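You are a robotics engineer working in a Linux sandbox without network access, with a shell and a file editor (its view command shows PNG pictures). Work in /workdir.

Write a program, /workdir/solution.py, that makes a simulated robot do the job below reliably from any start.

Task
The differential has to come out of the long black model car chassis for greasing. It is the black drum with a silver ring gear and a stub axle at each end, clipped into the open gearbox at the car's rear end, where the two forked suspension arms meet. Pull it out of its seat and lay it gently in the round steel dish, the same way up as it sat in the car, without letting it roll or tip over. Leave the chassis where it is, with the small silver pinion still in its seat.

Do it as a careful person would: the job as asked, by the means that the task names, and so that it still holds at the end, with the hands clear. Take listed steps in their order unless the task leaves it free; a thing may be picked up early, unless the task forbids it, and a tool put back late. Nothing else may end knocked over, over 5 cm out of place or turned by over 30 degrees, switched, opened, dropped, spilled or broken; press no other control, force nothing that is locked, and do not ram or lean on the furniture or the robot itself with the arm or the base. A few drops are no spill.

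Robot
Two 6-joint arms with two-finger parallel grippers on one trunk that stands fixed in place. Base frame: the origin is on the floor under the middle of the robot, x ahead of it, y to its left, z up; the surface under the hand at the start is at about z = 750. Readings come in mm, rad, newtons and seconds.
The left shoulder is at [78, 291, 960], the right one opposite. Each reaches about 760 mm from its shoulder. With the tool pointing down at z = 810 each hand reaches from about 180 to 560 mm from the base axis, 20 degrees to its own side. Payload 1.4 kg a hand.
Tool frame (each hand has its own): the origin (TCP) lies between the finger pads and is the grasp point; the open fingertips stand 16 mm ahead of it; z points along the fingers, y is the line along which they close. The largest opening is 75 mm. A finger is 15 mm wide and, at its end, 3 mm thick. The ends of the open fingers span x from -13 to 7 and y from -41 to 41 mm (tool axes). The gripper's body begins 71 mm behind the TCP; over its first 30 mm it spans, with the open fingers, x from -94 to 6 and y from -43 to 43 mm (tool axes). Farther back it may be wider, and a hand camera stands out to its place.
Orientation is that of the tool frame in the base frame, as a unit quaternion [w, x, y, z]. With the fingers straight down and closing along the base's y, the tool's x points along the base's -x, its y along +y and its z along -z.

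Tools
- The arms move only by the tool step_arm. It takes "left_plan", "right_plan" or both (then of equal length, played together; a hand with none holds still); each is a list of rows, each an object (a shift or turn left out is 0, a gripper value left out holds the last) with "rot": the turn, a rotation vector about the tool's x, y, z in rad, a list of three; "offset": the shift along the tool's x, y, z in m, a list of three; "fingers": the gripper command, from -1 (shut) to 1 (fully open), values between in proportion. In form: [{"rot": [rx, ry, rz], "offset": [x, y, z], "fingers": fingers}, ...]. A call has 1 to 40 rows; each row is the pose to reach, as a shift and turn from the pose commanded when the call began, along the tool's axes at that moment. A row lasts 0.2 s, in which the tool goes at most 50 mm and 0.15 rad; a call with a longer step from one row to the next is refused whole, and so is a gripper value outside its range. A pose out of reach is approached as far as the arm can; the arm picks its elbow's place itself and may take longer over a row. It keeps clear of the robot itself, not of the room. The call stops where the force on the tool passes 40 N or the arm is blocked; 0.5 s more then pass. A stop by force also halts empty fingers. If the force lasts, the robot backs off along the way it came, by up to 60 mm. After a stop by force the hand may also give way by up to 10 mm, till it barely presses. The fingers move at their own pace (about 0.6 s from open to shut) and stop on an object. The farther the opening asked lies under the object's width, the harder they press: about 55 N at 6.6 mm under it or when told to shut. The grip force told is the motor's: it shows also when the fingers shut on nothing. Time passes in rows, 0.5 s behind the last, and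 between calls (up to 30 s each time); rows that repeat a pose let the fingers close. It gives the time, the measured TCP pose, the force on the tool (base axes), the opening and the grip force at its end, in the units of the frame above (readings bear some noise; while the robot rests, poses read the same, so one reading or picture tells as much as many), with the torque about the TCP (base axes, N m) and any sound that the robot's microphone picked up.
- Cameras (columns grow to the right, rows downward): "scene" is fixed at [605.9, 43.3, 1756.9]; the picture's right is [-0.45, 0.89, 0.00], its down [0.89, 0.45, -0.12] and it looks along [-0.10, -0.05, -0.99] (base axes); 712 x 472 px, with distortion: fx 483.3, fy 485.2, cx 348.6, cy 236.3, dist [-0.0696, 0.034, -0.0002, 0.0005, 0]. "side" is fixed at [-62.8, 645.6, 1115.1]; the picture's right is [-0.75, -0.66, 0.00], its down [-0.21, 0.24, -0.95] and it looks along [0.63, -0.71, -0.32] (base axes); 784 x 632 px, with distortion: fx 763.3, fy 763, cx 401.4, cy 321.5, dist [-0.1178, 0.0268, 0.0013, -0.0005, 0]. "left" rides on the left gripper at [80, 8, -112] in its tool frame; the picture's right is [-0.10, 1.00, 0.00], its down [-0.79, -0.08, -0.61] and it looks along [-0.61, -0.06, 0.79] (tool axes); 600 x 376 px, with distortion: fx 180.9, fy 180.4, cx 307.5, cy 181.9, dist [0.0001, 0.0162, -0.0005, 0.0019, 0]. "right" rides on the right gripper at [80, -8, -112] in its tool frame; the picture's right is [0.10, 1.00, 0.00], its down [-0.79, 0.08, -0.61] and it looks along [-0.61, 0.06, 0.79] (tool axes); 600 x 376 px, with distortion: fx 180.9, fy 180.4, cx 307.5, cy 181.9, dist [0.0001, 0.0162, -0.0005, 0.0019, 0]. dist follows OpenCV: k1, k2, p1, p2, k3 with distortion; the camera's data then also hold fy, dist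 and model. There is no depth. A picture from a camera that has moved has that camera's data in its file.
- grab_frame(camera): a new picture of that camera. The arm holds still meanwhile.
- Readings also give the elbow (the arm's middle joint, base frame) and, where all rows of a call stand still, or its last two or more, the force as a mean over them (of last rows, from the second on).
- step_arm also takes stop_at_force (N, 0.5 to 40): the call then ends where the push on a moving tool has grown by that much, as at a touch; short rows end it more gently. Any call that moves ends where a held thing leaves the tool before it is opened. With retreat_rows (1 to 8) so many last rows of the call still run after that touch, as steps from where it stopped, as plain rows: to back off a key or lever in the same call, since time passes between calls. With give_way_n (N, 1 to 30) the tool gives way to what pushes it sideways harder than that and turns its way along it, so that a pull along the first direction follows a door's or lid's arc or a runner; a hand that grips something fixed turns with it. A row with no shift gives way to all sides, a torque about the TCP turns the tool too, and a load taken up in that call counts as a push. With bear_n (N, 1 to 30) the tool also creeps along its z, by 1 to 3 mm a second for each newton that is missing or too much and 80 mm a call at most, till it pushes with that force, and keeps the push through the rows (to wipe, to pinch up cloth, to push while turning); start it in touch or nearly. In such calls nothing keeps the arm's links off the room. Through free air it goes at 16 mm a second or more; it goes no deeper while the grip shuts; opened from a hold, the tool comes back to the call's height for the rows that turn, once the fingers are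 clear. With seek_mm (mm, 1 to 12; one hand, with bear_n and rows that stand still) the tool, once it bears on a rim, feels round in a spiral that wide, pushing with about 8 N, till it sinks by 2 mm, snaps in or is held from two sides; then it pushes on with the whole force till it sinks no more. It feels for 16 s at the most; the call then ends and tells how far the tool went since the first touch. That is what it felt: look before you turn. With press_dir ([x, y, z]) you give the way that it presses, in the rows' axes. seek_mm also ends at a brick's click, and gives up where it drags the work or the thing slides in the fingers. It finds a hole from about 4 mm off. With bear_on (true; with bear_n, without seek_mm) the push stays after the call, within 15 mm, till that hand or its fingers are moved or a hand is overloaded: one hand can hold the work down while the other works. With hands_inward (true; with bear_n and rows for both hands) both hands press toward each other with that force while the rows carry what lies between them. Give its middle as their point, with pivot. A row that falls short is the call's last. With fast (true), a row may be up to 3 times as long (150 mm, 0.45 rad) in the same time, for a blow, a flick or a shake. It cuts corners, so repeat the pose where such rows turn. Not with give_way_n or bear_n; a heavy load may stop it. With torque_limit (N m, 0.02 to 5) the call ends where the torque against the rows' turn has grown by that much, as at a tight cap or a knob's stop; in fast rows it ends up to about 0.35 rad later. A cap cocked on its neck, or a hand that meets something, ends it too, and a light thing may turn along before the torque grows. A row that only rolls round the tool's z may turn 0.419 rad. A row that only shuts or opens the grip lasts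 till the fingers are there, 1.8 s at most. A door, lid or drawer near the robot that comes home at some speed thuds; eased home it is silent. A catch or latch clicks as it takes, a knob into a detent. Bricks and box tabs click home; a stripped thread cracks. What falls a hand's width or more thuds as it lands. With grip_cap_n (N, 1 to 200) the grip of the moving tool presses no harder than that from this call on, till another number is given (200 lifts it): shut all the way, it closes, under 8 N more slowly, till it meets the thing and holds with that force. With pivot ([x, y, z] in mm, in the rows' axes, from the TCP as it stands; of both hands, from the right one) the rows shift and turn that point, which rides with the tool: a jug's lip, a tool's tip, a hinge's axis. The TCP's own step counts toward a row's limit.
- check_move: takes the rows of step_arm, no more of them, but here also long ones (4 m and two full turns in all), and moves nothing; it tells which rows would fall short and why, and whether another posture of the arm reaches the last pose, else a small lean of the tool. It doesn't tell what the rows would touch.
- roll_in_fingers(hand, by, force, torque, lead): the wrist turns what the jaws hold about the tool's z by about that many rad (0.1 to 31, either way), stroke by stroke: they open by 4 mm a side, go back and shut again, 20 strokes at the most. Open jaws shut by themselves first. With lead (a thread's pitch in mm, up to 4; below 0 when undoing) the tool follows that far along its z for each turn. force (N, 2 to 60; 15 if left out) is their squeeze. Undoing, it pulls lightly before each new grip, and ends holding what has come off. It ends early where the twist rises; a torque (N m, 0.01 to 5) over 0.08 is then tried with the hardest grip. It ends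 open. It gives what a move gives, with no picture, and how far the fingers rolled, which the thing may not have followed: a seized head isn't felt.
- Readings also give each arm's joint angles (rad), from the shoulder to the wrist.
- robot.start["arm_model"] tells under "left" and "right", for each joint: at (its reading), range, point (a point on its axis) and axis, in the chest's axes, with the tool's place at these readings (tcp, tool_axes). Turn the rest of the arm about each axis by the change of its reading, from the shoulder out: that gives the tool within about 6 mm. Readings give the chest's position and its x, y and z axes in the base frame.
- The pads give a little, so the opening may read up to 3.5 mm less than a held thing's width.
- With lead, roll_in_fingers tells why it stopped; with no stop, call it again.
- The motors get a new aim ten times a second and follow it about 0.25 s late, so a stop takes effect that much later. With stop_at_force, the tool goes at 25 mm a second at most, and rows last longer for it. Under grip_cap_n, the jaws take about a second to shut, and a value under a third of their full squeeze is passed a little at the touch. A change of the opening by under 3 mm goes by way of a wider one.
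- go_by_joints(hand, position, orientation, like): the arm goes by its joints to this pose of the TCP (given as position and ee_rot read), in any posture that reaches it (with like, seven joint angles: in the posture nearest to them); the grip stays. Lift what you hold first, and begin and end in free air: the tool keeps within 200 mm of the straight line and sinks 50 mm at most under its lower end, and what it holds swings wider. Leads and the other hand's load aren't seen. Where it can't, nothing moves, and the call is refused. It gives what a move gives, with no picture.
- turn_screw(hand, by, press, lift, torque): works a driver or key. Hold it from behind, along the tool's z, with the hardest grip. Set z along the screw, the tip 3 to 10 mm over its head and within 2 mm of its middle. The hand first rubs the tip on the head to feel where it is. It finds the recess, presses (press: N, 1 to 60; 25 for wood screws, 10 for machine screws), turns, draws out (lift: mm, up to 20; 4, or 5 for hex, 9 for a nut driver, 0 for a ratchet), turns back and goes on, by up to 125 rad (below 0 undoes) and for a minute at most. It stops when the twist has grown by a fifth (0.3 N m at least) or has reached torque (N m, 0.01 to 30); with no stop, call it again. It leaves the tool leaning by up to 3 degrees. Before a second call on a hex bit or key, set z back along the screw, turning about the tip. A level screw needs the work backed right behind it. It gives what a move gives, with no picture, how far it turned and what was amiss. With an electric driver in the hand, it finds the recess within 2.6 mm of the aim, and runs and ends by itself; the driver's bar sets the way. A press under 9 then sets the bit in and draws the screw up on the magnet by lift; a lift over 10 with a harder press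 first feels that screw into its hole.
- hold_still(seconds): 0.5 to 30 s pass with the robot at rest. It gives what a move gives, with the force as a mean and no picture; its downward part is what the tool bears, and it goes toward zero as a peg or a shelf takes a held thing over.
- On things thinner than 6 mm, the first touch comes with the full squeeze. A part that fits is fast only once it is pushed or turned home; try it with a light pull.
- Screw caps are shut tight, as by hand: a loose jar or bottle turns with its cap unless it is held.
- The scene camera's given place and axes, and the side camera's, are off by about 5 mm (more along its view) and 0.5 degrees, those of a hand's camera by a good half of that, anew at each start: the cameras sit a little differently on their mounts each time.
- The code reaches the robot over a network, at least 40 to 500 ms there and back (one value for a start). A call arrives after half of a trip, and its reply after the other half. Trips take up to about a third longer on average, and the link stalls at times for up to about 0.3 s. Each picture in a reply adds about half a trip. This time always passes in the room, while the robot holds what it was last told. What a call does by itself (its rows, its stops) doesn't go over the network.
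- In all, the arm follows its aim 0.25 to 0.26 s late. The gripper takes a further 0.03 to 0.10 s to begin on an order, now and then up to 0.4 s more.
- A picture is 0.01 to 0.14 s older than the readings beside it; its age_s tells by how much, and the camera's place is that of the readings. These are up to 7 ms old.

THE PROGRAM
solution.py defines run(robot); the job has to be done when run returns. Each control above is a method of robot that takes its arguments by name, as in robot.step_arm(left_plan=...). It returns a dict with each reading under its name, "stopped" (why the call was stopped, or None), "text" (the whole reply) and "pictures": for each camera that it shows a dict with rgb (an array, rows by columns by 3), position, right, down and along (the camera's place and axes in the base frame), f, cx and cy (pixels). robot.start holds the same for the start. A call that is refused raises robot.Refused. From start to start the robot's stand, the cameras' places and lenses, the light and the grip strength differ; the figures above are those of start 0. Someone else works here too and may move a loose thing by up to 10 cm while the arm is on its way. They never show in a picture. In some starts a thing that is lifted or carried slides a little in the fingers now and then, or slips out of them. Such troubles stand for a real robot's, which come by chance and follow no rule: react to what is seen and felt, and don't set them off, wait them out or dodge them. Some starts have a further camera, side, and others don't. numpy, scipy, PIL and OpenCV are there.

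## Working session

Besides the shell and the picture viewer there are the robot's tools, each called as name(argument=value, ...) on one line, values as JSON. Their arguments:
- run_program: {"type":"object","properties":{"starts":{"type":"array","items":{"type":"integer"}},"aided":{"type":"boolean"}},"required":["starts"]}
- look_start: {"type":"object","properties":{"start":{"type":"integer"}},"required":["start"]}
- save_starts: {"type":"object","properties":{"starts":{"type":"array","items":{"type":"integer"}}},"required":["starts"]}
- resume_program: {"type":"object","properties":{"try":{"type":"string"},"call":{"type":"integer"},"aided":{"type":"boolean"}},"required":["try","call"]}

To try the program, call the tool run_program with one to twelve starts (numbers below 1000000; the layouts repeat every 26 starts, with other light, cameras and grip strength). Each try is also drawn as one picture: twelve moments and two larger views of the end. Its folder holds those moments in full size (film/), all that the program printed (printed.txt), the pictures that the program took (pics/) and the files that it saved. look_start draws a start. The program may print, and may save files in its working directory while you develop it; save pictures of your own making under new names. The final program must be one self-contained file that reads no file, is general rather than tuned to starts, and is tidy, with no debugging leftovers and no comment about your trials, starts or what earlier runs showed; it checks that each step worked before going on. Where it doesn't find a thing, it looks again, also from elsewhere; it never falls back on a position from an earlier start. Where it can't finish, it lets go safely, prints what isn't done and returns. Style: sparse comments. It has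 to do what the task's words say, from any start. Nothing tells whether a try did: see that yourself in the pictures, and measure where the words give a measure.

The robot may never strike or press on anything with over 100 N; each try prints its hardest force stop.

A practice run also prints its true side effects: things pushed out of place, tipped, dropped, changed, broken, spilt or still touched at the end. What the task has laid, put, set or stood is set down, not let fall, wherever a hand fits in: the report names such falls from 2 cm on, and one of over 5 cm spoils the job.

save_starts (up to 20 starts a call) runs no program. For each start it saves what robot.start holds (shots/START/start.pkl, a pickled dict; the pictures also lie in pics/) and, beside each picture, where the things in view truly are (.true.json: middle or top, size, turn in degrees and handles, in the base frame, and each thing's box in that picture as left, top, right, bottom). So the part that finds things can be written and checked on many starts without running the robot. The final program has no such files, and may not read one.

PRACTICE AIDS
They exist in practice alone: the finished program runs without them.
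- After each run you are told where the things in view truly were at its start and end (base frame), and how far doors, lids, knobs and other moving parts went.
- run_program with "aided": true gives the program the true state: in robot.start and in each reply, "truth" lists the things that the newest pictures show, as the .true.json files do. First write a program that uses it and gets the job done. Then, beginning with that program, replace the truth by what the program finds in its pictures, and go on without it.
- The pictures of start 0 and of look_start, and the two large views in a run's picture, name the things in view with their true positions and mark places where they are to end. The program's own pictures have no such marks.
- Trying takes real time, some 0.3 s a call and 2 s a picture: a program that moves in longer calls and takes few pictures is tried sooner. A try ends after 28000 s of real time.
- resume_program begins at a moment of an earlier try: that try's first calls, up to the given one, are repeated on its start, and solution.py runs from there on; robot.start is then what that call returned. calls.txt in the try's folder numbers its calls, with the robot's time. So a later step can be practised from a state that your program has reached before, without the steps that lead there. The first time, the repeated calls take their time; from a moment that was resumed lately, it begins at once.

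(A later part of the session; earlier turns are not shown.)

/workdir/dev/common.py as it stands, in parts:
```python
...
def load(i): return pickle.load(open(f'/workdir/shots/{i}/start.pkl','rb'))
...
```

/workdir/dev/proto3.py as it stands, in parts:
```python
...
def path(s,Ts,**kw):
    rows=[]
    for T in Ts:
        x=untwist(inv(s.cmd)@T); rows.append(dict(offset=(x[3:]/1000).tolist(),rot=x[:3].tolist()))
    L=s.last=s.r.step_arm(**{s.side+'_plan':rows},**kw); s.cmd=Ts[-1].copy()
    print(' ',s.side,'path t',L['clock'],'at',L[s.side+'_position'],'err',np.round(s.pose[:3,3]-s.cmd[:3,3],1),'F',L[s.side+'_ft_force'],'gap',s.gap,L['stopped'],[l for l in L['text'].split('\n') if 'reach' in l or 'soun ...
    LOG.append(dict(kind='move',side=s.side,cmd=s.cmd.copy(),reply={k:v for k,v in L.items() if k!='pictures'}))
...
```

View /workdir/runs/059_start243/film.png

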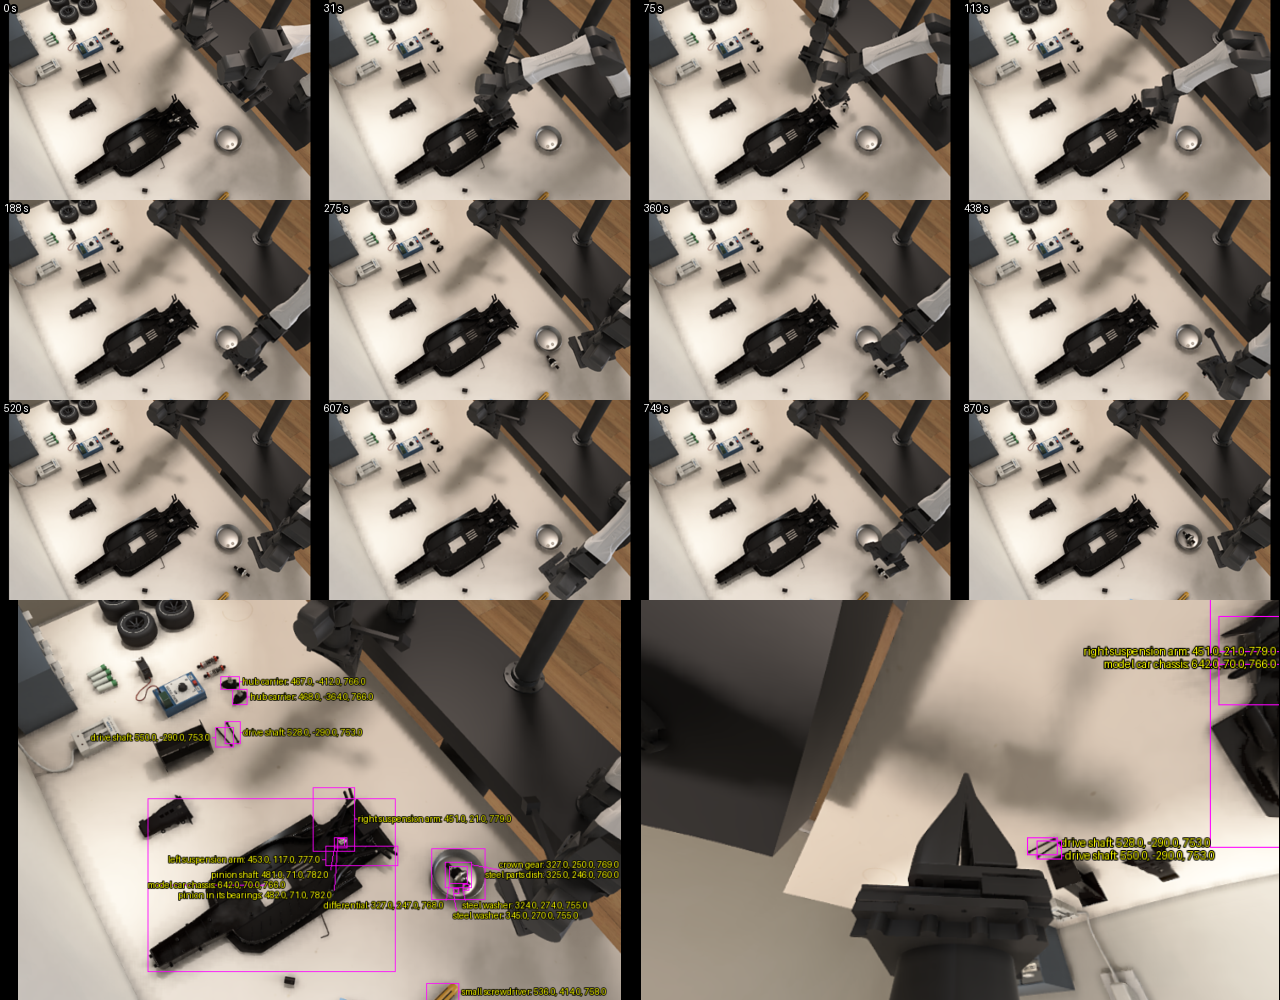

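```bash
cd /workdir/dev; cat p1_vision.py; cat dbg.py
```

```text
def pose(rot=None, at=(0, 0, 0)):
    T = np.eye(4)
    T[:3, 3] = at
    if rot is not None:
        T[:3, :3] = rot
    return T


def shift(x, y, z):
    return pose(at=(x, y, z))


def turn(axis, degrees):
    return pose(Rotation.from_euler(axis, degrees, degrees=True).as_matrix())


def apply(T, points):
    return np.asarray(points, float) @ T[:3, :3].T + T[:3, 3]


def twist(x):
    return pose(Rotation.from_rotvec(x[:3]).as_matrix(), x[3:6])


def untwist(T):
    return np.r_[Rotation.from_matrix(T[:3, :3]).as_rotvec(), T[:3, 3]]


def apart(A, B):
    return norm(A[:3, 3] - B[:3, 3])


def unit(v):
    return v / (norm(v, axis=-1, keepdims=True) + 1e-9)


def wrap(degrees, period=360):
    return (degrees + period / 2) % period - period / 2


def level(axle, at):
    """The frame with its y along an axle and its x level."""
    x = unit(np.cross(axle, (0, 0, 1)))
    return pose(np.c_[x, axle, np.cross(x, axle)], at)


def unrolled(T):
    return level(T[:3, 1], T[:3, 3])


def roll_of(T):
    x, _, z = unrolled(T)[:3, :3].T @ T[:3, 2]
    return np.degrees(np.arctan2(x, z))


def yaw_of(T):
    return np.degrees(np.arctan2(-T[0, 1], T[1, 1]))


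def rise_of(T):
    return np.degrees(np.arcsin(T[2, 1]))


class View:
    """A picture with its camera's pose T."""

    def __init__(self, picture):
        self.lens = picture
        axes = np.array([picture['right'], picture['down'], picture['along']], float).T
        self.T = pose(Rotation.from_matrix(axes).as_matrix(), picture['position'])
        self.grey = cv2.GaussianBlur(picture['rgb'].astype(np.float32).mean(2), (0, 0), 0.6)
        self.white = np.percentile(self.grey, 70)
        self.hidden = np.zeros(self.grey.shape, bool)

    def hide(self, points):
        """Ignores the part of the picture that the hull of these points (camera frame) covers."""
        mask = np.zeros(self.grey.shape, np.uint8)
        cv2.fillConvexPoly(mask, cv2.convexHull(np.round(self.pixels(points)).astype(np.int32)), 1)
        self.hidden |= cv2.dilate(mask, np.ones((5, 5))) > 0

    def pixels(self, points):
        c = self.lens
        depth = np.maximum(points[..., 2], 1)
        x, y = np.clip(points[..., 0] / depth, -2, 2), np.clip(points[..., 1] / depth, -2, 2)
        k1, k2, p1, p2, k3 = c['dist']
        r = x * x + y * y
        gain = 1 + k1 * r + k2 * r ** 2 + k3 * r ** 3
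        return np.stack([c['f'] * (x * gain + 2 * p1 * x * y + p2 * (r + 2 * x * x)) + c['cx'],
                         c['fy'] * (y * gain + p1 * (r + 2 * y * y) + 2 * p2 * x * y) + c['cy']], -1)

    def read(self, uv):
        return map_coordinates(np.where(self.hidden, np.nan, self.grey), [uv[..., 1], uv[..., 0]], order=1, cval=np.nan)

    def plan(self, frame, xs, ys):
        """The picture laid onto the xy plane of a frame; NaN where it shows nothing."""
        X, Y = np.meshgrid(xs, ys)
        return self.read(self.pixels(apply(inv(self.T) @ frame, np.dstack([X, Y, 0 * X])))) / self.white


def edge_points(segments, spacing=2.5):
    """Rows of point, direction and rod radius along segments (start, end, rod radius)."""
    rows = []
    for s in np.asarray(segments, float):
        length = norm(s[3:6] - s[:3])
        trim = min(1.5, length / 3)
        way = (s[3:6] - s[:3]) / length
        for d in np.linspace(trim, length - trim, max(2, int((length - 2 * trim) / spacing) + 1)):
            rows.append(np.r_[s[:3] + d * way, way, s[6]])
    return np.array(rows)


CAR = edge_points(CAR_EDGES)
CAR_POINTS = np.vstack([CAR, edge_points(RIDGES)])[:, :3]


def outline(view, T, model):
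    """Pixels and outward normals of a model's edges; T is the model in the camera."""
    points, ways = apply(T, model[:, :3]), model[:, 3:6] @ T[:3, :3].T
    along = unit(view.pixels(points + ways) - view.pixels(points))
    return view.pixels(points + unit(np.cross(ways, points)) * model[:, 6:]), along[:, ::-1] * [1, -1]


def profiles(view, uv, normals, reach):
    steps = np.arange(-reach - 2, reach + 2.01, 0.5)
    values = view.read(uv[:, None] + normals[:, None] * steps[None, :, None])
    return steps[4:-4], np.nan_to_num(values), ~np.isnan(values).any(1)


def dark_edges(view, uv, normals, reach, contrast=0.55):
    """The steps from a dark thing to the bright table that lie nearest to an outline."""
    steps, values, ok = profiles(view, uv, normals, reach)
    inside, outside = values[:, :-8], values[:, 8:]
    valid = (inside < contrast * outside) & (outside > 0.3 * view.white)
    score = valid * (values[:, 5:-3] - values[:, 3:-5]) * np.exp(-0.5 * (steps / reach) ** 2)
    best, rows = score.argmax(1), np.arange(len(uv))
    ok &= (score[rows, best] > 0.05 * view.white) & (best > 0) & (best < len(steps) - 1)
    rise = np.maximum(np.diff(values[rows[:, None], best[:, None] + np.arange(9)]), 0) ** 2
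    fine = rise @ (np.arange(8) - 3.5) / 2 / (rise.sum(1) + 1e-9)
    return uv + normals * (steps[best] + fine)[:, None], ok


def finger_edges(view, uv, normals, reach):
    return dark_edges(view, uv, normals, reach, 0.8)


def fit(view, guess, model, find, reaches, spread):
    """Robust fit of a model's pose in the camera; also gives which edge points agree."""
    x = np.zeros(7)  # turn, shift and the picture's edge bias
    prior = np.diag(1 / np.r_[spread, 0.3] ** 2)
    for reach in reaches:
        uv, normals = outline(view, guess @ twist(x), model)
        found, ok = find(view, uv, normals, reach)

        def misfit(x):
            return ((outline(view, guess @ twist(x), model)[0] - found) * normals).sum(1) + x[6]

        r = misfit(x)
        J = np.stack([(misfit(x + e) - r) / e.sum() for e in np.diag([1e-4] * 3 + [1e-2] * 4)], 1)
        dx = np.zeros(7)
        for scale in (0.6, 0.3, 0.2, 0.2):
            w = 2 * ok / (1 + ((r + J @ dx) / (scale * reach)) ** 2) ** 2
            dx = -np.linalg.solve(J.T @ (J * w[:, None]) + prior, J.T @ (w * r) + prior @ x)
        x = x + dx
    return guess @ twist(x), ok & (np.abs(misfit(x)) < 0.8)


def best_fit(view, guesses, *how):
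    return max((fit(view, guess, *how) for guess in guesses), key=lambda f: f[1].sum())


def around(T, distance):
    return [T] + [T @ shift(*d) for d in distance * np.vstack([np.eye(3), -np.eye(3)])]


def snap(view, guess, model, span=30):
    """The likeliest poses of a dark model, from a search over turns, distances and picture shifts."""
    level = np.log(np.clip(view.grey / view.white, 0.15, 0.7))
    slopes = np.gradient(cv2.GaussianBlur(level, (0, 0), 2))
    gy, gx = [np.pad(g * ~view.hidden, 4 * span)[::2, ::2].copy() for g in slopes]
    size, found = 2 * span + 1, []
    for angles in product(range(-8, 9, 4), range(-8, 9, 4), range(-9, 10, 3)):
        for scale in 1.07 ** np.arange(-3, 4):
            T = guess @ twist(np.r_[np.radians(angles), 0, 0, 0])
            T[:3, 3] *= scale
            uv, normals = outline(view, T, model)
            cells = np.round(uv / 2).astype(int) + span
            keep = np.unique(cells[:, 0] // 2 * 4096 + cells[:, 1] // 2, return_index=True)[1]
            keep = keep[((cells[keep] >= 0) & (cells[keep] <= np.subtract(gx.shape[::-1], size))).all(1)]
            score = np.zeros((size, size), np.float32)
            for (u, v), (nu, nv) in zip(cells[keep].tolist(), normals[keep].tolist()):
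                score += nu * gx[v:v + size, u:u + size] + nv * gy[v:v + size, u:u + size]
            _, top, _, at = cv2.minMaxLoc(score / np.sqrt(len(keep) + 1))
            found.append((top, shift(*(2 * np.subtract(at, span) * T[2, 3] / view.lens['f']), 0) @ T))
    return [T for _, T in sorted(found, key=lambda f: -f[0])[:16]]


def fit_chassis(view, guess):
    """The seat's frame from high above, or None; the guess may be some centimetres off."""
    T = inv(view.T) @ guess
    for _ in range(2):
        T, agree = best_fit(view, [T] + snap(view, T, CAR), CAR, dark_edges, (7, 5, 3, 2), [0.1] * 3 + [30] * 3)
    note('car', 'any', 'wide', agree.sum(), fmt(inv(guess) @ view.T @ T), T=T)  # DBG
    return view.T @ T if agree.sum() > 165 and (view.T @ T)[2, 2] > np.cos(np.radians(12)) else None


def search_chassis(view):
    """The seat's frame from the chassis's silhouette anywhere on the table, or None."""
    cell, half = 4, 80
    xs, ys = np.arange(-50, 1250, cell), np.arange(-700, 700, cell)
    dark = np.clip((0.55 - view.plan(shift(0, 0, TABLE + 10), xs, ys)) / 0.3, 0, 1)
    dark = np.nan_to_num(dark, nan=0.5).astype(np.float32)
    best = (0.45, None)
    for yaw in range(-60, 61, 3):
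        frame = turn('z', yaw) @ shift(-190, 0, 0)
        shape = np.zeros((2 * half + 1,) * 2, np.uint8)
        for corners, value in ((SILHOUETTE, 1), (WINDOW, 0)):
            corners = apply(frame, np.c_[corners, np.zeros(len(corners))])[:, :2] / cell + half
            cv2.fillPoly(shape, [np.round(corners).astype(np.int32)], value)
        inner = shape - cv2.erode(shape, np.ones((9, 9)))
        outer = cv2.dilate(shape, np.ones((9, 9))) - shape
        kernel = (inner / inner.sum() - outer / outer.sum()).astype(np.float32)
        _, score, _, (i, j) = cv2.minMaxLoc(cv2.filter2D(dark, -1, kernel))
        if score > best[0]:
            best = score, shift(xs[i], ys[j], SEAT_HEIGHT) @ frame
    SCORE['car'] = best[0]  # DBG
    return best[1]


def gleams(view, seat, place):
    """Whether something silver shows at this place of the black chassis."""
    return (view.plan(seat @ shift(*place, 0), np.arange(-6, 7), np.arange(-6, 7)) > 0.3).any()


def search_dish(view, frame, span, heights=(0,)):
    """The rough frame of the dish's rim, within span of a level frame's origin, or None."""
    cell, margin = 2, 30
    xs = np.arange(-span - margin * cell, span + margin * cell, cell)
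    spots = np.add.outer(1j * np.arange(-margin, margin + 1), np.arange(-margin, margin + 1)) * cell

    def circles(radius, height):
        plan = view.plan(frame @ shift(0, 0, height), xs, xs)
        gy, gx = np.nan_to_num(np.gradient(cv2.GaussianBlur(np.log(np.maximum(plan, 0.25)), (0, 0), 0.7), cell))
        # Edge directions as doubled angles, so that either sign of contrast counts.
        field = (gx + 1j * gy) ** 2 / (gx ** 2 + gy ** 2 + 0.01 ** 2)
        ring = np.exp(-0.5 * ((np.abs(spots) - radius) / 1.3) ** 2)
        ring = ring / ring.sum() * np.exp(2j * np.angle(spots))
        return cv2.filter2D(field.real, -1, ring.real) + cv2.filter2D(field.imag, -1, ring.imag)

    scores = np.array([0.6 * circles(RIM_RADIUS, h) + 0.4 * circles(FLOOR_RADIUS, h - DISH_DEPTH) for h in heights])
    scores = scores[:, margin:-margin, margin:-margin]
    k, j, i = np.unravel_index(scores.argmax(), scores.shape)
    SCORE['dish'] = scores.max()  # DBG
    return frame @ shift(xs[i + margin], xs[j + margin], heights[k]) if scores.max() > 0.33 else None


def circle_points(radius, z):
    a = np.radians(np.arange(0, 360, 3))
    return np.c_[radius * np.cos(a), radius * np.sin(a), z + 0 * a, np.sin(a), -np.cos(a), 0 * a, 0 * a]


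RIM, FOOT = circle_points(RIM_RADIUS, 0), circle_points(FOOT_RADIUS, -FOOT_DEPTH)


def dish_outline(eye):
    """Edge points of the rim, and of the foot as far as it shows from this place."""
    crossing = FOOT[:, :2] + (eye[:2] - FOOT[:, :2]) * FOOT_DEPTH / (eye[2] + FOOT_DEPTH)
    return np.vstack([RIM, FOOT[norm(crossing, axis=1) > RIM_RADIUS + 1]])


def crispness(view, uv, normals, reach):
    """How clearly a sharp step of either sign lies at each half pixel along the normals."""
    across = uv[:, None] + normals[:, None] * np.arange(-reach, reach + 0.1, 0.5)[None, :, None]
    along = (normals[:, ::-1] * [1, -1])[:, None]
    values = np.mean([view.read(across + d * along) for d in (-2, -0.7, 0.7, 2)], 0)
    slope = np.nan_to_num(np.gradient(np.log(np.maximum(values / view.white, 0.12)), 0.5, axis=1))
    return slope ** 2 / (slope ** 2 + 4 * gaussian_filter1d(np.abs(slope), 6) ** 2 + 0.008 ** 2)


def fit_dish(view, guess, reach=30):
    """The rim's frame near a guess, and the share of its visible outline that lies on sharp edges."""
    near, spread = inv(view.T) @ guess, np.array([0.025, 0.025, 0, 6, 6, 6])
    model = dish_outline(inv(near)[:3, 3])
    random = np.random.default_rng(0)
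    swarm, x = random.normal(size=(20000, 6)), np.zeros(6)
    for jitter, blur in ((0.25, 3), (0.12, 2), (0.06, 1), (0.03, 0.5), (0, 0.5)):
        uv, normals = outline(view, near @ twist(x * spread), model)
        moves = [((outline(view, near @ twist((x + e / 10) * spread), model)[0] - uv) * normals).sum(1) * 10
                 for e in np.eye(6)]
        table = gaussian_filter1d(crispness(view, uv, normals, reach), blur)
        cells = np.clip(np.round(2 * ((swarm - x) @ moves + reach)).astype(int), 0, 4 * reach)
        score = table[np.arange(len(uv)), cells].sum(1) / 120
        order = np.argsort(0.002 * (swarm ** 2).sum(1) - score)
        x = swarm[order[0]]
        swarm = np.repeat(swarm[order[:200]], 40, 0) + jitter * random.normal(size=(8000, 6))
    return guess @ twist(x * spread), score[order[0]] * 120 / max(np.isfinite(view.read(uv)).sum(), 80)


def search_clearing(view):
    """A frame on the bare table, in easy reach of the left hand and clear of everything, or None."""
    xs, ys = np.arange(230, 620, 2), np.arange(-50, 500, 2)
    plan = np.maximum(view.plan(shift(0, 0, TABLE), xs, ys), 0.01)
    slope = np.hypot(*np.gradient(cv2.GaussianBlur(np.log(plan), (0, 0), 1)))
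    bare = np.pad((slope < 0.03) & (plan > 0.4), 1).astype(np.uint8)
    room = 2 * cv2.distanceTransform(bare, cv2.DIST_L2, 5)[1:-1, 1:-1]
    score = np.minimum(room, 70) - 0.15 * np.hypot(3 * (xs - 375), ys[:, None] - 300)
    j, i = np.unravel_index(score.argmax(), score.shape)
    SCORE['room'] = room[j, i]  # DBG
    return shift(xs[i], ys[j], LYING_HEIGHT) if room[j, i] > 45 else None


def search_changes(before, view, frame, span=220):
    """Points near a level frame's origin at which two pictures of one camera differ most."""
    xs = np.arange(-span, span, 2)
    old, new = [np.log(np.maximum(v.plan(frame, xs, xs), 0.12)) for v in (before, view)]
    change = np.maximum(new - cv2.dilate(old, np.ones((3, 3))), cv2.erode(old, np.ones((3, 3))) - new)
    heat = cv2.GaussianBlur(np.clip(np.nan_to_num(change) - 0.3, 0, 1), (0, 0), 7)
    heat *= np.exp(-np.add.outer(xs ** 2, xs ** 2) / span ** 2)
    rows, columns = np.nonzero((heat == cv2.dilate(heat, np.ones((25, 25)))) & (heat > 0.01))
    SCORE['heat'] = np.sort(heat[rows, columns])[::-1].round(3).tolist()  # DBG
    order = np.argsort(-heat[rows, columns])[:3]
    return [apply(frame, (xs[i], xs[j], 0)) for j, i in zip(rows[order], columns[order])]


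def differential_marks(slant, distance=170, count=160):
    """The differential's edges, seen with its gear end slanting toward the eye.

    Each row holds a place (along, across), the way to the brighter side, the length that it
    stands for, and the shades on the darker and the brighter side.
    """
    picture, zoom = np.full((400, 800), GROUND, np.uint8), 10
    a = np.linspace(0, 2 * np.pi, 48)
    for *ends, radius, shade in sorted(PARTS, key=lambda part: -abs(sum(part[:2]) / 2 - distance * np.sin(slant))):
        rings = np.vstack([np.c_[radius * np.cos(a), y + 0 * a, radius * np.sin(a)] for y in ends])
        x, y, z = apply(turn('x', np.degrees(slant)), rings).T
        corners = np.c_[y, x] * zoom / (1 - z[:, None] / distance) + (400, 200)
        cv2.fillConvexPoly(picture, cv2.convexHull(np.round(corners).astype(np.int32)), shade)
    smooth = cv2.GaussianBlur(100 * picture, (0, 0), 3)
    v, u = np.nonzero(cv2.Canny(smooth, 30, 60, L2gradient=True))
    chosen = np.argsort(np.arctan2(v - 200, u - 400))[np.linspace(0, len(u) - 1, count).astype(int)]
    length, v, u = len(u) / count / zoom, v[chosen], u[chosen]
    ways = unit(np.stack(np.gradient(smooth.astype(float))[::-1], -1)[v, u])
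    shades = [picture[v + np.int32(s * ways[:, 1]), u + np.int32(s * ways[:, 0])] for s in (-5, 5)]
    return np.c_[(u - 400) / zoom, (v - 200) / zoom, ways, np.full(count, length), shades[0], shades[1]]


ROLLS = np.arange(-180, 180)
MARKS = np.array([differential_marks(s) for s in np.radians(np.arange(-60, 61, 2))])


def likeness(view, middles, axles, reach):
    """How well the picture shows a differential at each of these places."""
    middles, axles = apply(inv(view.T), middles), axles @ view.T[:3, :3]
    rays = unit(middles)
    across = unit(np.cross(axles, rays))
    axes = np.stack([np.cross(rays, across), across], 1)
    slants = np.degrees(np.arcsin(np.clip(-(axles * rays).sum(1), -1, 1)))
    marks = MARKS[np.clip(np.round(slants / 2).astype(int) + 30, 0, 60)]
    low, high = [view.read(view.pixels(middles[:, None] + (marks[..., :2] + s * marks[..., 2:4]) @ axes)) / view.white
                 for s in (-reach, reach)]
    dark, silver = marks[..., 5] == DARK, marks[..., 6] == SILVER
    step = np.tanh(2.5 * (high - low) / (high + low + 0.05))
    step = np.where(dark, np.where(silver, 2 * (step - 0.5), step - 0.15), np.maximum(step, 0) - 0.15)
    step -= dark * np.clip(low / 0.3 - 1, 0, 1) + silver * np.clip(2 - high / 0.15, 0, 1)
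    return np.nansum(marks[..., 4] * step, 1) / 150


def fit_differential(views, guess, spread):
    """The unrolled frame of a differential near a guess, and its likeness; spread is in x, y, z, yaw and rise."""
    start, spread = np.r_[guess[:3, 3], yaw_of(guess), rise_of(guess)], np.array(spread)
    random = np.random.default_rng(0)
    swarm = random.normal(size=(int(2000 + 10 * spread[0] * spread[3]), 5)) * spread
    for reach, jitter in ((2.5, 2), (2.2, 1.4), (1.8, 1), (1.5, 0.7), (1.2, 0.4), (1.2, 0.25), (1.2, 0)):
        swarm[:, 2] = np.clip(swarm[:, 2], -2.5 * spread[2], 2.5 * spread[2])
        middles, (yaw, rise) = swarm[:, :3] + start[:3], np.radians(swarm[:, 3:] + start[3:]).T
        axles = np.c_[-np.sin(yaw) * np.cos(rise), np.cos(yaw) * np.cos(rise), np.sin(rise)]
        batches = np.array_split(np.arange(len(swarm)), len(swarm) // 500)
        score = np.mean([np.hstack([likeness(v, middles[b], axles[b], reach) for b in batches]) for v in views], 0)
        order = np.argsort(0.004 * ((swarm / spread) ** 2).sum(1) - score)
        swarm = np.repeat(swarm[order[:150]], 20, 0) + random.normal(size=(3000, 5)) * jitter * (1, 1, 1, 2.5, 2.5)
    return level(unit(axles[order[:20]].mean(0)), middles[order[:20]].mean(0)), score[order[0]]


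def slot_light(view, frame):
    """The camera's angle round the axle, and how much of the table shows through the stub's slot."""
    near = inv(view.T) @ frame
    across = unit(np.cross(near[:3, 1], near[:3, 3]))
    spots = [(26.5, 0), (27.5, 0), (28.5, 0)], [(20.5, 0), (21.5, 0)], [(28, -7), (28, 7), (33, 0)]
    slot, stub, table = [view.read(view.pixels(near[:3, 3] + np.dot(s, [near[:3, 1], across]))) for s in spots]
    x, _, z = inv(near)[:3, 3]
    return np.degrees(np.arctan2(x, z)), (slot.mean() - stub.mean()) / np.maximum(np.median(table) - stub.mean(), 5)


def weigh_rolls(odds, sights):
    """The odds of each error in the reckoned roll, given how the slot showed from these angles."""
    angles, lights = np.transpose(sights)
    expected = np.clip(1 - np.abs(wrap(angles - ROLLS[:, None] - SLOT_ANGLE, 180)) / 15, 0, 0.8)
    misfit = np.nansum((np.clip(lights, 0, 1) - expected) ** 2, 1)
    misfit += (expected[:, lights > SLOT_LIT] == 0).sum(1)
    odds = (odds / odds.max() + 1e-3) * np.exp((misfit.min() - misfit) / 0.05)
    return gaussian_filter1d(odds, 15, mode='wrap')


import pickle, builtins, sys
LOG = []
_out = open('notes.txt', 'w')
DROPS = globals().get('DROPS', [])
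def fmt(T): return np.round(untwist(T) * ([57.3] * 3 + [1] * 3), 1).tolist()
def true_diff(truth):
    g = [t for t in truth if t['name'] == 'crown gear']
    if not g: return None
    g = g[0]; y = -unit(np.array(g['axis'])); z = np.subtract(g['handles'][0], g['pivot']); z = unit(z - y * (z @ y))
    return pose(np.c_[np.cross(y, z), y, z], g['pivot'])
def note(*a, truth=0, **k):
    r = [e for e in LOG if e['kind'] in ('step_arm', 'hold_still')]
    t = [e for e in LOG if 'truth' in e.get('reply', {})]
    D = true_diff(t[-1]['reply']['truth']) if truth and t else None
    if truth == 2 and D is not None:
        c = [q for e in t for q in e['reply']['truth'] if q['name'] == 'pinion in its bearings'][-1]['centre']
        D = shift(26 - c[0], -1 - c[1], -782) @ D; k['true'] = D
    extra = '' if D is None else 'TRUE %s yaw %d rise %d roll %d' % (D[:3, 3].round().astype(int), yaw_of(D), np.degrees(np.arcsin(D[2, 1])), roll_of(D))
    a = tuple(str(x) if isinstance(x, Exception) else x for x in a)
    print(r[-1]['reply']['clock'] if r else 0, *[round(float(x), 2) if isinstance(x, (float, np.floating)) else x for x in a], extra, file=_out, flush=True)
    LOG.append(dict(kind='note', a=a, **k))
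class Spy:
    def __init__(s, r): s.r = r; s.start = r.start; s.Refused = r.Refused; s.gap = 75; s.drops = [DROPS[int(r.start['left_position'][0] * 10 + r.start['right_position'][0] * 10) % len(DROPS)]] if DROPS else []; LOG.append(dict(kind='start', reply=r.start))
    def __getattr__(s, n):
        def f(**k):
            drop = False
            if n == 'step_arm' and s.drops and 'left_plan' in k and abs(s.gap - 61) < 2:
                rows = k['left_plan']; w, x, y, z = s.q
                way = norm(Rotation.from_quat([x, y, z, w]).apply(rows[-1]['offset'])[:2]) * 1000
                if way > 18:
                    if s.drops[0] > way: s.drops[0] -= way
                    else:
                        drop = True; i = int(s.drops.pop(0) / way * (len(rows) - 1)); note('DROP at', i, 'of', len(rows))
                        k['left_plan'] = rows[:i] + [dict(x, fingers=0.85) for x in rows[i:i + 2]]
            r = getattr(s.r, n)(**k); LOG.append(dict(kind=n, args=k, reply=r))
            if n == 'step_arm':
                if drop: r['stopped'] = 'forced drop'
                s.gap = r['left_finger_gap']; s.q = r['left_ee_rot']
                odd = [l for l in r['text'].split('\n') if 'heard' in l or 'short' in l or 'reach' in l]
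                if odd or r['stopped']: note('!!', odd, r['stopped'])
            return r
        return f
_run = run
def run(robot):
    if RESUME:
        robot.start['pictures'] = {c: robot.grab_frame(camera=c)['pictures'][c] for c in ('left', 'right', 'scene')}
        robot.start.setdefault('arm_model', pickle.load(open('/workdir/runs/049_start215/log.pkl', 'rb'))[0]['reply']['arm_model'])
    try: _run(Spy(robot))
    finally:
        for e in LOG:
            if e['kind'] == 'step_arm': e['reply'] = dict(e['reply'], pictures={})
        pickle.dump(LOG, open('log.pkl', 'wb'))
_fit = fit_differential
def fit_differential(views, guess, spread):
    T, score = _fit(views, guess, spread)
    note('diff', score, fmt(inv(unrolled(guess)) @ T), 'rise %d' % np.degrees(np.arcsin(T[2, 1])), T=inv(views[0].T) @ T, mount=None)
    return T, score
CYCLES = globals().get('CYCLES', 0)
_carry = Job.carry
def carry(self, place, lay):
    global CYCLES
    left = self.left
    if CYCLES and left.widths == ALONG_AXLE:
        CYCLES -= 1; self.troubles = 0
        rg = np.random.default_rng(int(left.pose[0, 3] * 100))
        seat = self.as_seen(self.chassis); d = rg.choice([0, 0, 4, 8, 12, 16, 22, 30, 40])
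        self.lift(seat[2, 3] + 38)
        for _ in range(2): left.steer(seat @ shift(-d, rg.normal() * 1.5, 35 if d else 26) @ unrolled(np.eye(4)) @ GRIP, 9)
        left.grip(left.gap + 7); left.grip(left.gap)
        note('DROP', d)
        raise Trouble('forced')
    return _carry(self, place, lay)
Job.carry = carry

MOVED = globals().get('MOVED', 0)
_survey = Job.survey
def survey(self, search, name):
    global MOVED
    found = _survey(self, search, name)
    k = int(self.robot.start['left_position'][0] * 10)
    if MOVED and name == ('dish', 'chassis')[k % 2]:
        MOVED = 0; a = k // 2 * 2.4
        print('fake', name, round(100 * np.cos(a)), round(100 * np.sin(a)))
        return shift(100 * np.cos(a), 100 * np.sin(a), 0) @ found
    return found
Job.survey = survey

RESUME = globals().get('RESUME', None)
if RESUME:
    import json
    def _pic(p):
        d = json.load(open(p + '.json')); d['rgb'] = cv2.imread(p + '.png')[..., ::-1].copy(); return d
    _pull = Job.pull_out
    def pull_out(self):
        global RESUME
        if not RESUME: return _pull(self)
        run, x, y, yaw, roll = RESUME; RESUME = None
        import glob
        self.before = View(_pic(sorted(glob.glob('/workdir/runs/%s/pics/*_scene.png' % run))[1][:-4]))
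        self.clearing = search_clearing(self.before)
        self.find_dish()
        self.chassis = rough = self.survey(search_chassis, 'chassis')
        self.left.move(rough @ shift(0, 0, 77) @ GRIP, gap=GRIP_GAP)
        self.align(self.left.find_chassis(rough))
        self.park()
        self.loose, self.perch = shift(x, y, 764) @ turn('z', yaw) @ turn('y', roll), None
        return self.find_loose
    Job.pull_out = pull_out
```

```bash
cd /workdir; head -5 runs/059_start243/calls.txt; tail -6 runs/059_start243/calls.txt; grep -n hold_still runs/059_start243/calls.txt
cat > solution.py <<'EOF'
import numpy as np


def run(robot):
    truth = robot.grab_frame(camera='scene')['truth']
    for t in truth:
        if t['name'] in ('differential', 'crown gear'):
            print(t)
    g = [t for t in truth if t['name'] == 'crown gear'][0]
    y = -np.array(g['axis']) / np.linalg.norm(g['axis'])
    z = np.subtract(g['handles'][0], g['pivot'])
    z = z - y * (z @ y)
    x = np.cross(y, (0, 0, 1))
    x /= np.linalg.norm(x)
    print('roll of the gear', np.degrees(np.arctan2(z @ x, z @ np.cross(x, y))))
EOF
```

```text
1 3.1 s step_arm
2 3.5 s grab_frame
3 6.6 s step_arm
4 6.9 s grab_frame
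5 7.5 s grab_frame
583 861.8 s step_arm
584 863.4 s step_arm
585 863.8 s grab_frame
586 866.3 s step_arm
587 869.5 s step_arm
588 869.9 s grab_frame
54:54 87.7 s hold_still
177:177 274.7 s hold_still
256:256 390.5 s hold_still
339:339 519.4 s hold_still
```

resume_program(try="059_start243", call=588, aided=true)

```text
start 243: the program ran to its end; ended at 871 s after 1 calls; force stops 0; side effects: differential tipped; picture: runs/061_start243/film.png
truly, at the start (base frame, mm): model car chassis middle [642.0, 70.0, 766.0], turned -90.0 degrees; steel parts dish middle [330.0, 250.0, 760.0], turned -90.0 degrees; steel washer middle [327.0, 276.0, 755.0], turned -50.0 degrees; steel washer middle [348.0, 272.0, 755.0], turned -90.0 degrees; right suspension arm middle [452.0, 21.0, 779.0], turned to -0.0 degrees (shut 0.0, open 22.0); left suspension arm middle [453.0, 117.0, 777.0], turned to -0.0 degrees (shut 0.0, open 22.0); crown gear middle [456.0, 75.0, 782.0], turned to -0.0 degrees (shut 0.0, open 360.0); differential middle [456.0, 72.0, 782.0], turned -90.0 degrees; pinion shaft middle [481.0, 71.0, 782.0], turned to -0.0 degrees (shut 0.0, open 360.0); pinion in its bearings middle [482.0, 71.0, 782.0], turned -90.0 degrees; small screwdriver middle [536.0, 414.0, 758.0], turned 7.0 degrees; 2 mm black hex key middle [600.0, 175.0, 751.0], turned -102.0 degrees; drive shaft middle [528.0, -290.0, 753.0], turned -94.0 degrees; hub carrier middle [468.0, -364.0, 766.0], turned -70.0 degrees; 3 mm silver hex key middle [512.0, 459.0, 751.0], turned -10.0 degrees; drive shaft middle [550.0, -290.0, 753.0], turned -84.0 degrees
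truly, at the end (base frame, mm): model car chassis middle [642.0, 70.0, 766.0], turned -90.0 degrees; steel parts dish middle [325.0, 246.0, 760.0], turned -90.0 degrees; crown gear middle [327.0, 250.0, 769.0], turned to 2.6 degrees (shut 0.0, open 360.0); steel washer middle [324.0, 274.0, 755.0], turned -50.0 degrees; differential middle [327.0, 247.0, 768.0], turned -89.0 degrees; steel washer middle [345.0, 270.0, 755.0], turned -90.0 degrees; small screwdriver middle [536.0, 414.0, 758.0], turned 7.0 degrees; 3 mm silver hex key middle [512.0, 459.0, 751.0], turned -10.0 degrees; left suspension arm middle [453.0, 117.0, 777.0], turned to -0.0 degrees (shut 0.0, open 22.0); hub carrier middle [468.0, -364.0, 766.0], turned -70.0 degrees; drive shaft middle [528.0, -290.0, 753.0], turned -94.0 degrees; right suspension arm middle [451.0, 21.0, 779.0], turned to -0.0 degrees (shut 0.0, open 22.0); hub carrier middle [467.0, -412.0, 766.0], turned -120.0 degrees; drive shaft middle [550.0, -290.0, 753.0], turned -84.0 degrees; pinion shaft middle [481.0, 71.0, 782.0], turned to 2.9 degrees (shut 0.0, open 360.0); pinion in its bearings middle [482.0, 71.0, 782.0], turned -90.0 degrees
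truly, parts that move: right suspension arm turns from 0 (shut) to 22 (open) degrees: -0 at the start, -0 to -0 on the way, -0 at the end; left suspension arm turns from 0 (shut) to 22 (open) degrees: -0 at the start, -0 to -0 on the way, -0 at the end; crown gear turns from 0 (shut) to 360 (open) degrees: -0 at the start, -0 to 2.6 on the way, 2.6 at the end; pinion shaft turns from 0 (shut) to 360 (open) degrees: -0 at the start, -0.1 to 2.9 on the way, 2.9 at the end; parts scale tare button slides from 0 (shut) to 2 (open) mm: -0 at the start, -0 to -0 on the way, -0 at the end
{'name': 'crown gear', 'centre': [327.0, 250.0, 769.0], 'handles': [[326.0, 251.0, 756.0]], 'moves': 'turns', 'axis': [0.02, -0.96, -0.29], 'pivot': [327.0, 247.0, 768.0], 'now': 2.6, 'shut_open': [0.0, 360.0]}
{'name': 'differential', 'centre': [327.0, 247.0, 768.0], 'size': [36.0, 12.0, 12.0], 'yaw': -89.0, 'tilt': 163, 'foot_top_z': [757.0, 779.0]}
roll of the gear -175.85619566267428
```

```bash
cd /workdir; cp dev/final_2.py solution.py
cat > /tmp/cmp.py <<'EOF'
import glob, json, cv2, numpy as np, sys
sys.path.insert(0,'/workdir/dev')
import final_2 as S
def pic(p):
    d=json.load(open(p[:-4]+'.json')); d['rgb']=cv2.imread(p)[...,::-1].copy(); return d
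tiles=[]
for run in ['059_start243','059_start240','059_start239','059_start237','059_start234','058_start229']:
    ps=sorted(glob.glob(f'/workdir/runs/{run}/pics/*_left.png'))
    row=[]
    for p in ps[-3:]:
        im=cv2.imread(p)[110:260,225:395]
        im=np.clip(255*(im/255.)**0.6,0,255).astype(np.uint8)
        im=cv2.resize(im,None,fx=2.5,fy=2.5,interpolation=cv2.INTER_CUBIC)
        cv2.putText(im,run[4:]+' '+p[-12:-9],(5,20),0,0.6,(0,255,255),2)
        row.append(im)
    tiles.append(np.hstack(row))
cv2.imwrite('/tmp/cmp1.png',np.vstack(tiles[:3]))
EOF
python3 /tmp/cmp.py; ls runs/059_start243/pics | wc -l
```

```text
342
```

View /tmp/cmp1.png

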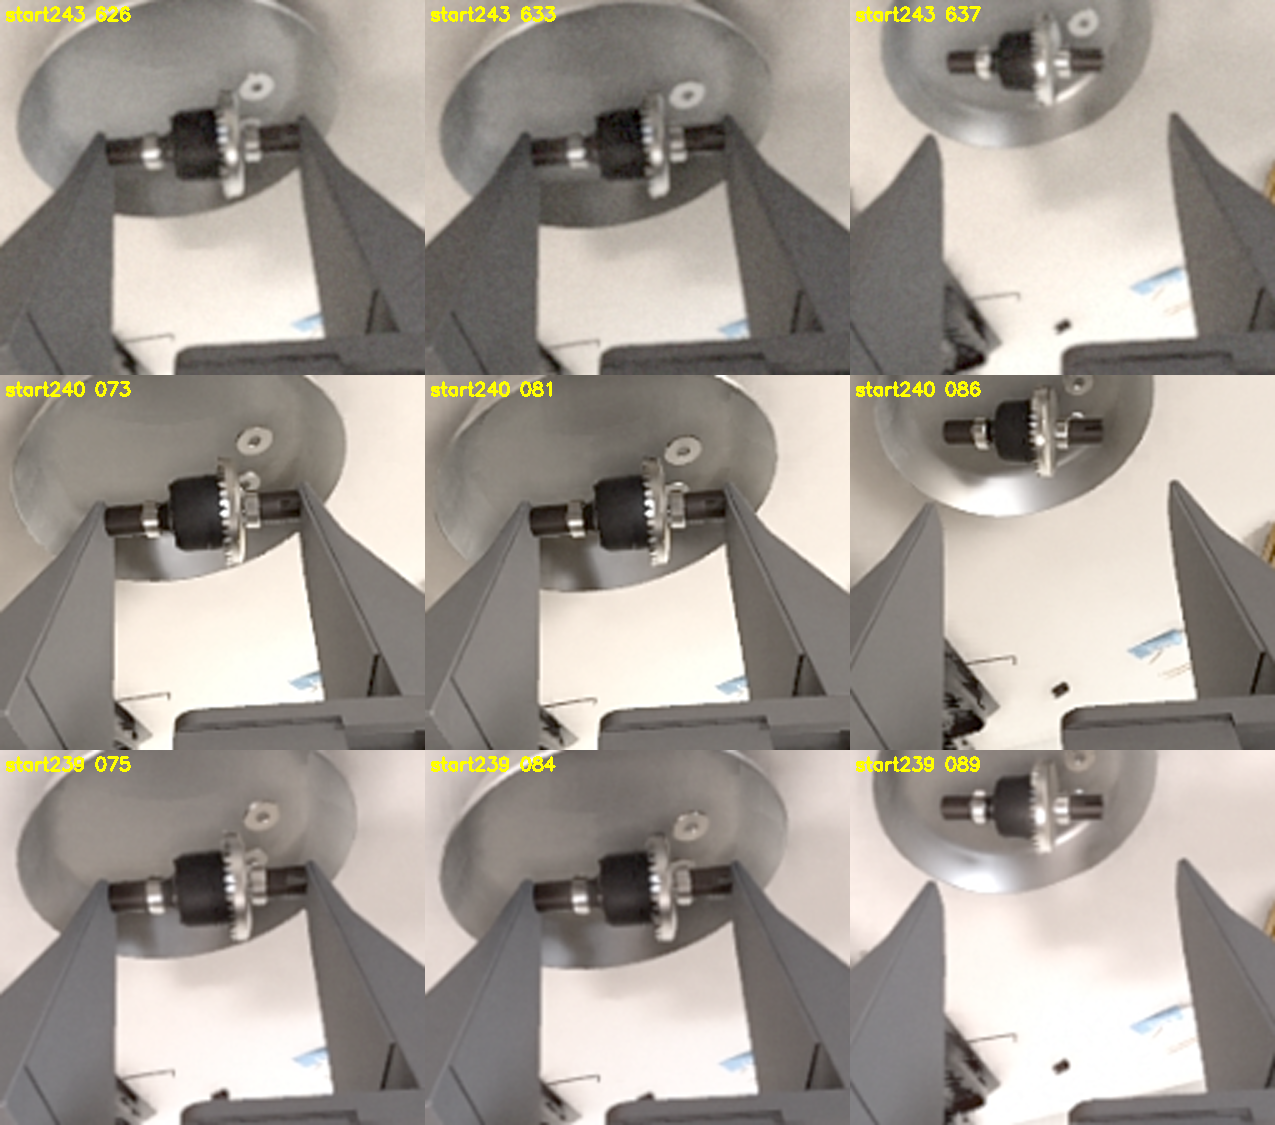

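```bash
cd /workdir; for n in 54 177 256 339; do sed -n "$((n-9)),$((n+1))p" runs/059_start243/calls.txt | tr '\n' '|'; echo; done
cat > solution.py <<'EOF'
import numpy as np


def run(robot):
    print('hand', robot.start.get('left_position'), robot.start.get('left_ee_rot'), robot.start.get('left_finger_gap'),
          robot.start.get('left_grip_force'), robot.start.get('stopped'))
    for camera in ('left', 'scene'):
        for g in robot.grab_frame(camera=camera)['truth']:
            if g['name'] == 'crown gear':
                y = -np.array(g['axis']) / np.linalg.norm(g['axis'])
                z = np.subtract(g['handles'][0], g['pivot'])
                z = z - y * (z @ y)
                x = np.cross(y, (0, 0, 1))
                x /= np.linalg.norm(x)
                print(camera, g['pivot'], 'yaw', np.degrees(np.arctan2(-y[0], y[1])).round(), 'rise', np.degrees(np.arcsin(y[2])).round(),
                      'roll', np.degrees(np.arctan2(z @ x, z @ np.cross(x, y))).round(), 'joint', g['now'])
EOF
```

```text
45 68.8 s step_arm|46 70.6 s step_arm|47 71.0 s grab_frame|48 71.5 s check_move|49 74.9 s step_arm|50 77.7 s step_arm|51 80.0 s step_arm|52 81.6 s step_arm|53 84.9 s step_arm|54 87.7 s hold_still|55 88.1 s grab_frame|
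168 256.2 s step_arm|169 258.3 s step_arm|170 258.6 s check_move|171 260.3 s step_arm|172 261.7 s step_arm|173 263.9 s step_arm|174 266.2 s step_arm|175 268.6 s step_arm|176 271.9 s step_arm|177 274.7 s hold_still|178 275.1 s grab_frame|
247 372.1 s step_arm|248 373.4 s step_arm|249 375.4 s step_arm|250 375.7 s check_move|251 377.2 s step_arm|252 379.3 s step_arm|253 381.5 s step_arm|254 384.2 s step_arm|255 387.6 s step_arm|256 390.5 s hold_still|257 390.8 s grab_frame|
330 500.9 s step_arm|331 502.9 s step_arm|332 503.2 s check_move|333 505.1 s step_arm|334 506.7 s step_arm|335 508.8 s step_arm|336 511.1 s step_arm|337 513.5 s step_arm|338 516.6 s step_arm|339 519.4 s hold_still|340 519.8 s grab_frame|
```

resume_program(try="059_start243", call=54, aided=true)

```text
start 243: the program ran to its end; ended at 89 s after 2 calls; force stops 0; side effects: differential tipped; picture: runs/062_start243/film.png
truly, at the start (base frame, mm): model car chassis middle [642.0, 70.0, 766.0], turned -90.0 degrees; steel parts dish middle [330.0, 250.0, 760.0], turned -90.0 degrees; steel washer middle [327.0, 276.0, 755.0], turned -50.0 degrees; steel washer middle [348.0, 272.0, 755.0], turned -90.0 degrees; right suspension arm middle [452.0, 21.0, 779.0], turned to -0.0 degrees (shut 0.0, open 22.0); left suspension arm middle [453.0, 117.0, 777.0], turned to -0.0 degrees (shut 0.0, open 22.0); crown gear middle [456.0, 75.0, 782.0], turned to -0.0 degrees (shut 0.0, open 360.0); differential middle [456.0, 72.0, 782.0], turned -90.0 degrees; pinion shaft middle [481.0, 71.0, 782.0], turned to -0.0 degrees (shut 0.0, open 360.0); pinion in its bearings middle [482.0, 71.0, 782.0], turned -90.0 degrees; small screwdriver middle [536.0, 414.0, 758.0], turned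 7.0 degrees; 2 mm black hex key middle [600.0, 175.0, 751.0], turned -102.0 degrees; drive shaft middle [528.0, -290.0, 753.0], turned -94.0 degrees; hub carrier middle [468.0, -364.0, 766.0], turned -70.0 degrees; 3 mm silver hex key middle [512.0, 459.0, 751.0], turned -10.0 degrees; drive shaft middle [550.0, -290.0, 753.0], turned -84.0 degrees
truly, at the end (base frame, mm): model car chassis middle [642.0, 70.0, 766.0], turned -90.0 degrees; steel parts dish middle [330.0, 250.0, 760.0], turned -90.0 degrees; steel washer middle [327.0, 276.0, 755.0], turned -50.0 degrees; steel washer middle [348.0, 272.0, 755.0], turned -90.0 degrees; small screwdriver middle [536.0, 414.0, 758.0], turned 7.0 degrees; crown gear middle [322.0, 92.0, 765.0], turned to 2.5 degrees (shut 0.0, open 360.0); differential middle [320.0, 90.0, 764.0], turned -140.0 degrees; 3 mm silver hex key middle [512.0, 459.0, 751.0], turned -10.0 degrees; left suspension arm middle [453.0, 117.0, 777.0], turned to -0.0 degrees (shut 0.0, open 22.0); hub carrier middle [468.0, -364.0, 766.0], turned -70.0 degrees; right suspension arm middle [451.0, 21.0, 779.0], turned to -0.0 degrees (shut 0.0, open 22.0); drive shaft middle [528.0, -290.0, 753.0], turned -94.0 degrees; hub carrier middle [467.0, -412.0, 766.0], turned -120.0 degrees; drive shaft middle [550.0, -290.0, 753.0], turned -84.0 degrees; pinion shaft middle [481.0, 71.0, 782.0], turned to 2.9 degrees (shut 0.0, open 360.0); pinion in its bearings middle [482.0, 71.0, 782.0], turned -90.0 degrees
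truly, parts that move: right suspension arm turns from 0 (shut) to 22 (open) degrees: -0 at the start, -0 to -0 on the way, -0 at the end; left suspension arm turns from 0 (shut) to 22 (open) degrees: -0 at the start, -0 to -0 on the way, -0 at the end; crown gear turns from 0 (shut) to 360 (open) degrees: -0 at the start, -0 to 2.5 on the way, 2.5 at the end; pinion shaft turns from 0 (shut) to 360 (open) degrees: -0 at the start, -0.1 to 2.9 on the way, 2.9 at the end
hand [287.7, 329.6, 878.7] [-0.003, -0.572, 0.821, 0.003] 68.7 0.0 None
left [320.0, 90.0, 764.0] yaw -51.0 rise 16.0 roll -145.0 joint 2.5
scene [320.0, 90.0, 764.0] yaw -51.0 rise 16.0 roll -145.0 joint 2.5
```

resume_program(try="059_start243", call=172, aided=true)

```text
start 243: the program ran to its end; ended at 258 s after 2 calls; force stops 0; side effects: differential tipped; picture: runs/063_start243/film.png
truly, at the start (base frame, mm): model car chassis middle [642.0, 70.0, 766.0], turned -90.0 degrees; steel parts dish middle [330.0, 250.0, 760.0], turned -90.0 degrees; steel washer middle [327.0, 276.0, 755.0], turned -50.0 degrees; steel washer middle [348.0, 272.0, 755.0], turned -90.0 degrees; right suspension arm middle [452.0, 21.0, 779.0], turned to -0.0 degrees (shut 0.0, open 22.0); left suspension arm middle [453.0, 117.0, 777.0], turned to -0.0 degrees (shut 0.0, open 22.0); crown gear middle [456.0, 75.0, 782.0], turned to -0.0 degrees (shut 0.0, open 360.0); differential middle [456.0, 72.0, 782.0], turned -90.0 degrees; pinion shaft middle [481.0, 71.0, 782.0], turned to -0.0 degrees (shut 0.0, open 360.0); pinion in its bearings middle [482.0, 71.0, 782.0], turned -90.0 degrees; small screwdriver middle [536.0, 414.0, 758.0], turned 7.0 degrees; 2 mm black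 hex key middle [600.0, 175.0, 751.0], turned -102.0 degrees; drive shaft middle [528.0, -290.0, 753.0], turned -94.0 degrees; hub carrier middle [468.0, -364.0, 766.0], turned -70.0 degrees; 3 mm silver hex key middle [512.0, 459.0, 751.0], turned -10.0 degrees; drive shaft middle [550.0, -290.0, 753.0], turned -84.0 degrees
truly, at the end (base frame, mm): model car chassis middle [642.0, 70.0, 766.0], turned -90.0 degrees; steel parts dish middle [330.0, 250.0, 760.0], turned -90.0 degrees; crown gear middle [313.0, 67.0, 765.0], turned to 3.3 degrees (shut 0.0, open 360.0); differential middle [310.0, 66.0, 764.0], turned -163.0 degrees; left suspension arm middle [453.0, 117.0, 777.0], turned to -0.0 degrees (shut 0.0, open 22.0); steel washer middle [327.0, 276.0, 755.0], turned -50.0 degrees; steel washer middle [348.0, 272.0, 755.0], turned -90.0 degrees; right suspension arm middle [451.0, 21.0, 779.0], turned to -0.0 degrees (shut 0.0, open 22.0); pinion shaft middle [481.0, 71.0, 782.0], turned to 2.9 degrees (shut 0.0, open 360.0); pinion in its bearings middle [482.0, 71.0, 782.0], turned -90.0 degrees; hub carrier middle [468.0, -364.0, 766.0], turned -70.0 degrees; 2 mm black hex key middle [600.0, 175.0, 751.0], turned -102.0 degrees; drive shaft middle [528.0, -290.0, 753.0], turned -94.0 degrees; hub carrier middle [467.0, -412.0, 766.0], turned -120.0 degrees; drive shaft middle [550.0, -290.0, 753.0], turned -84.0 degrees; small screwdriver middle [536.0, 414.0, 758.0], turned 7.0 degrees
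truly, parts that move: right suspension arm turns from 0 (shut) to 22 (open) degrees: -0 at the start, -0 to -0 on the way, -0 at the end; left suspension arm turns from 0 (shut) to 22 (open) degrees: -0 at the start, -0 to -0 on the way, -0 at the end; crown gear turns from 0 (shut) to 360 (open) degrees: -0 at the start, -0 to 3.3 on the way, 3.3 at the end; pinion shaft turns from 0 (shut) to 360 (open) degrees: -0 at the start, -0 to 2.9 on the way, 2.9 at the end
hand [309.2, 131.0, 791.8] [0.352, 0.403, 0.845, 0.015] 0.0 45.3 None
left [310.0, 66.0, 764.0] yaw -74.0 rise 17.0 roll -90.0 joint 3.3
scene [310.0, 66.0, 764.0] yaw -74.0 rise 17.0 roll -90.0 joint 3.3
```

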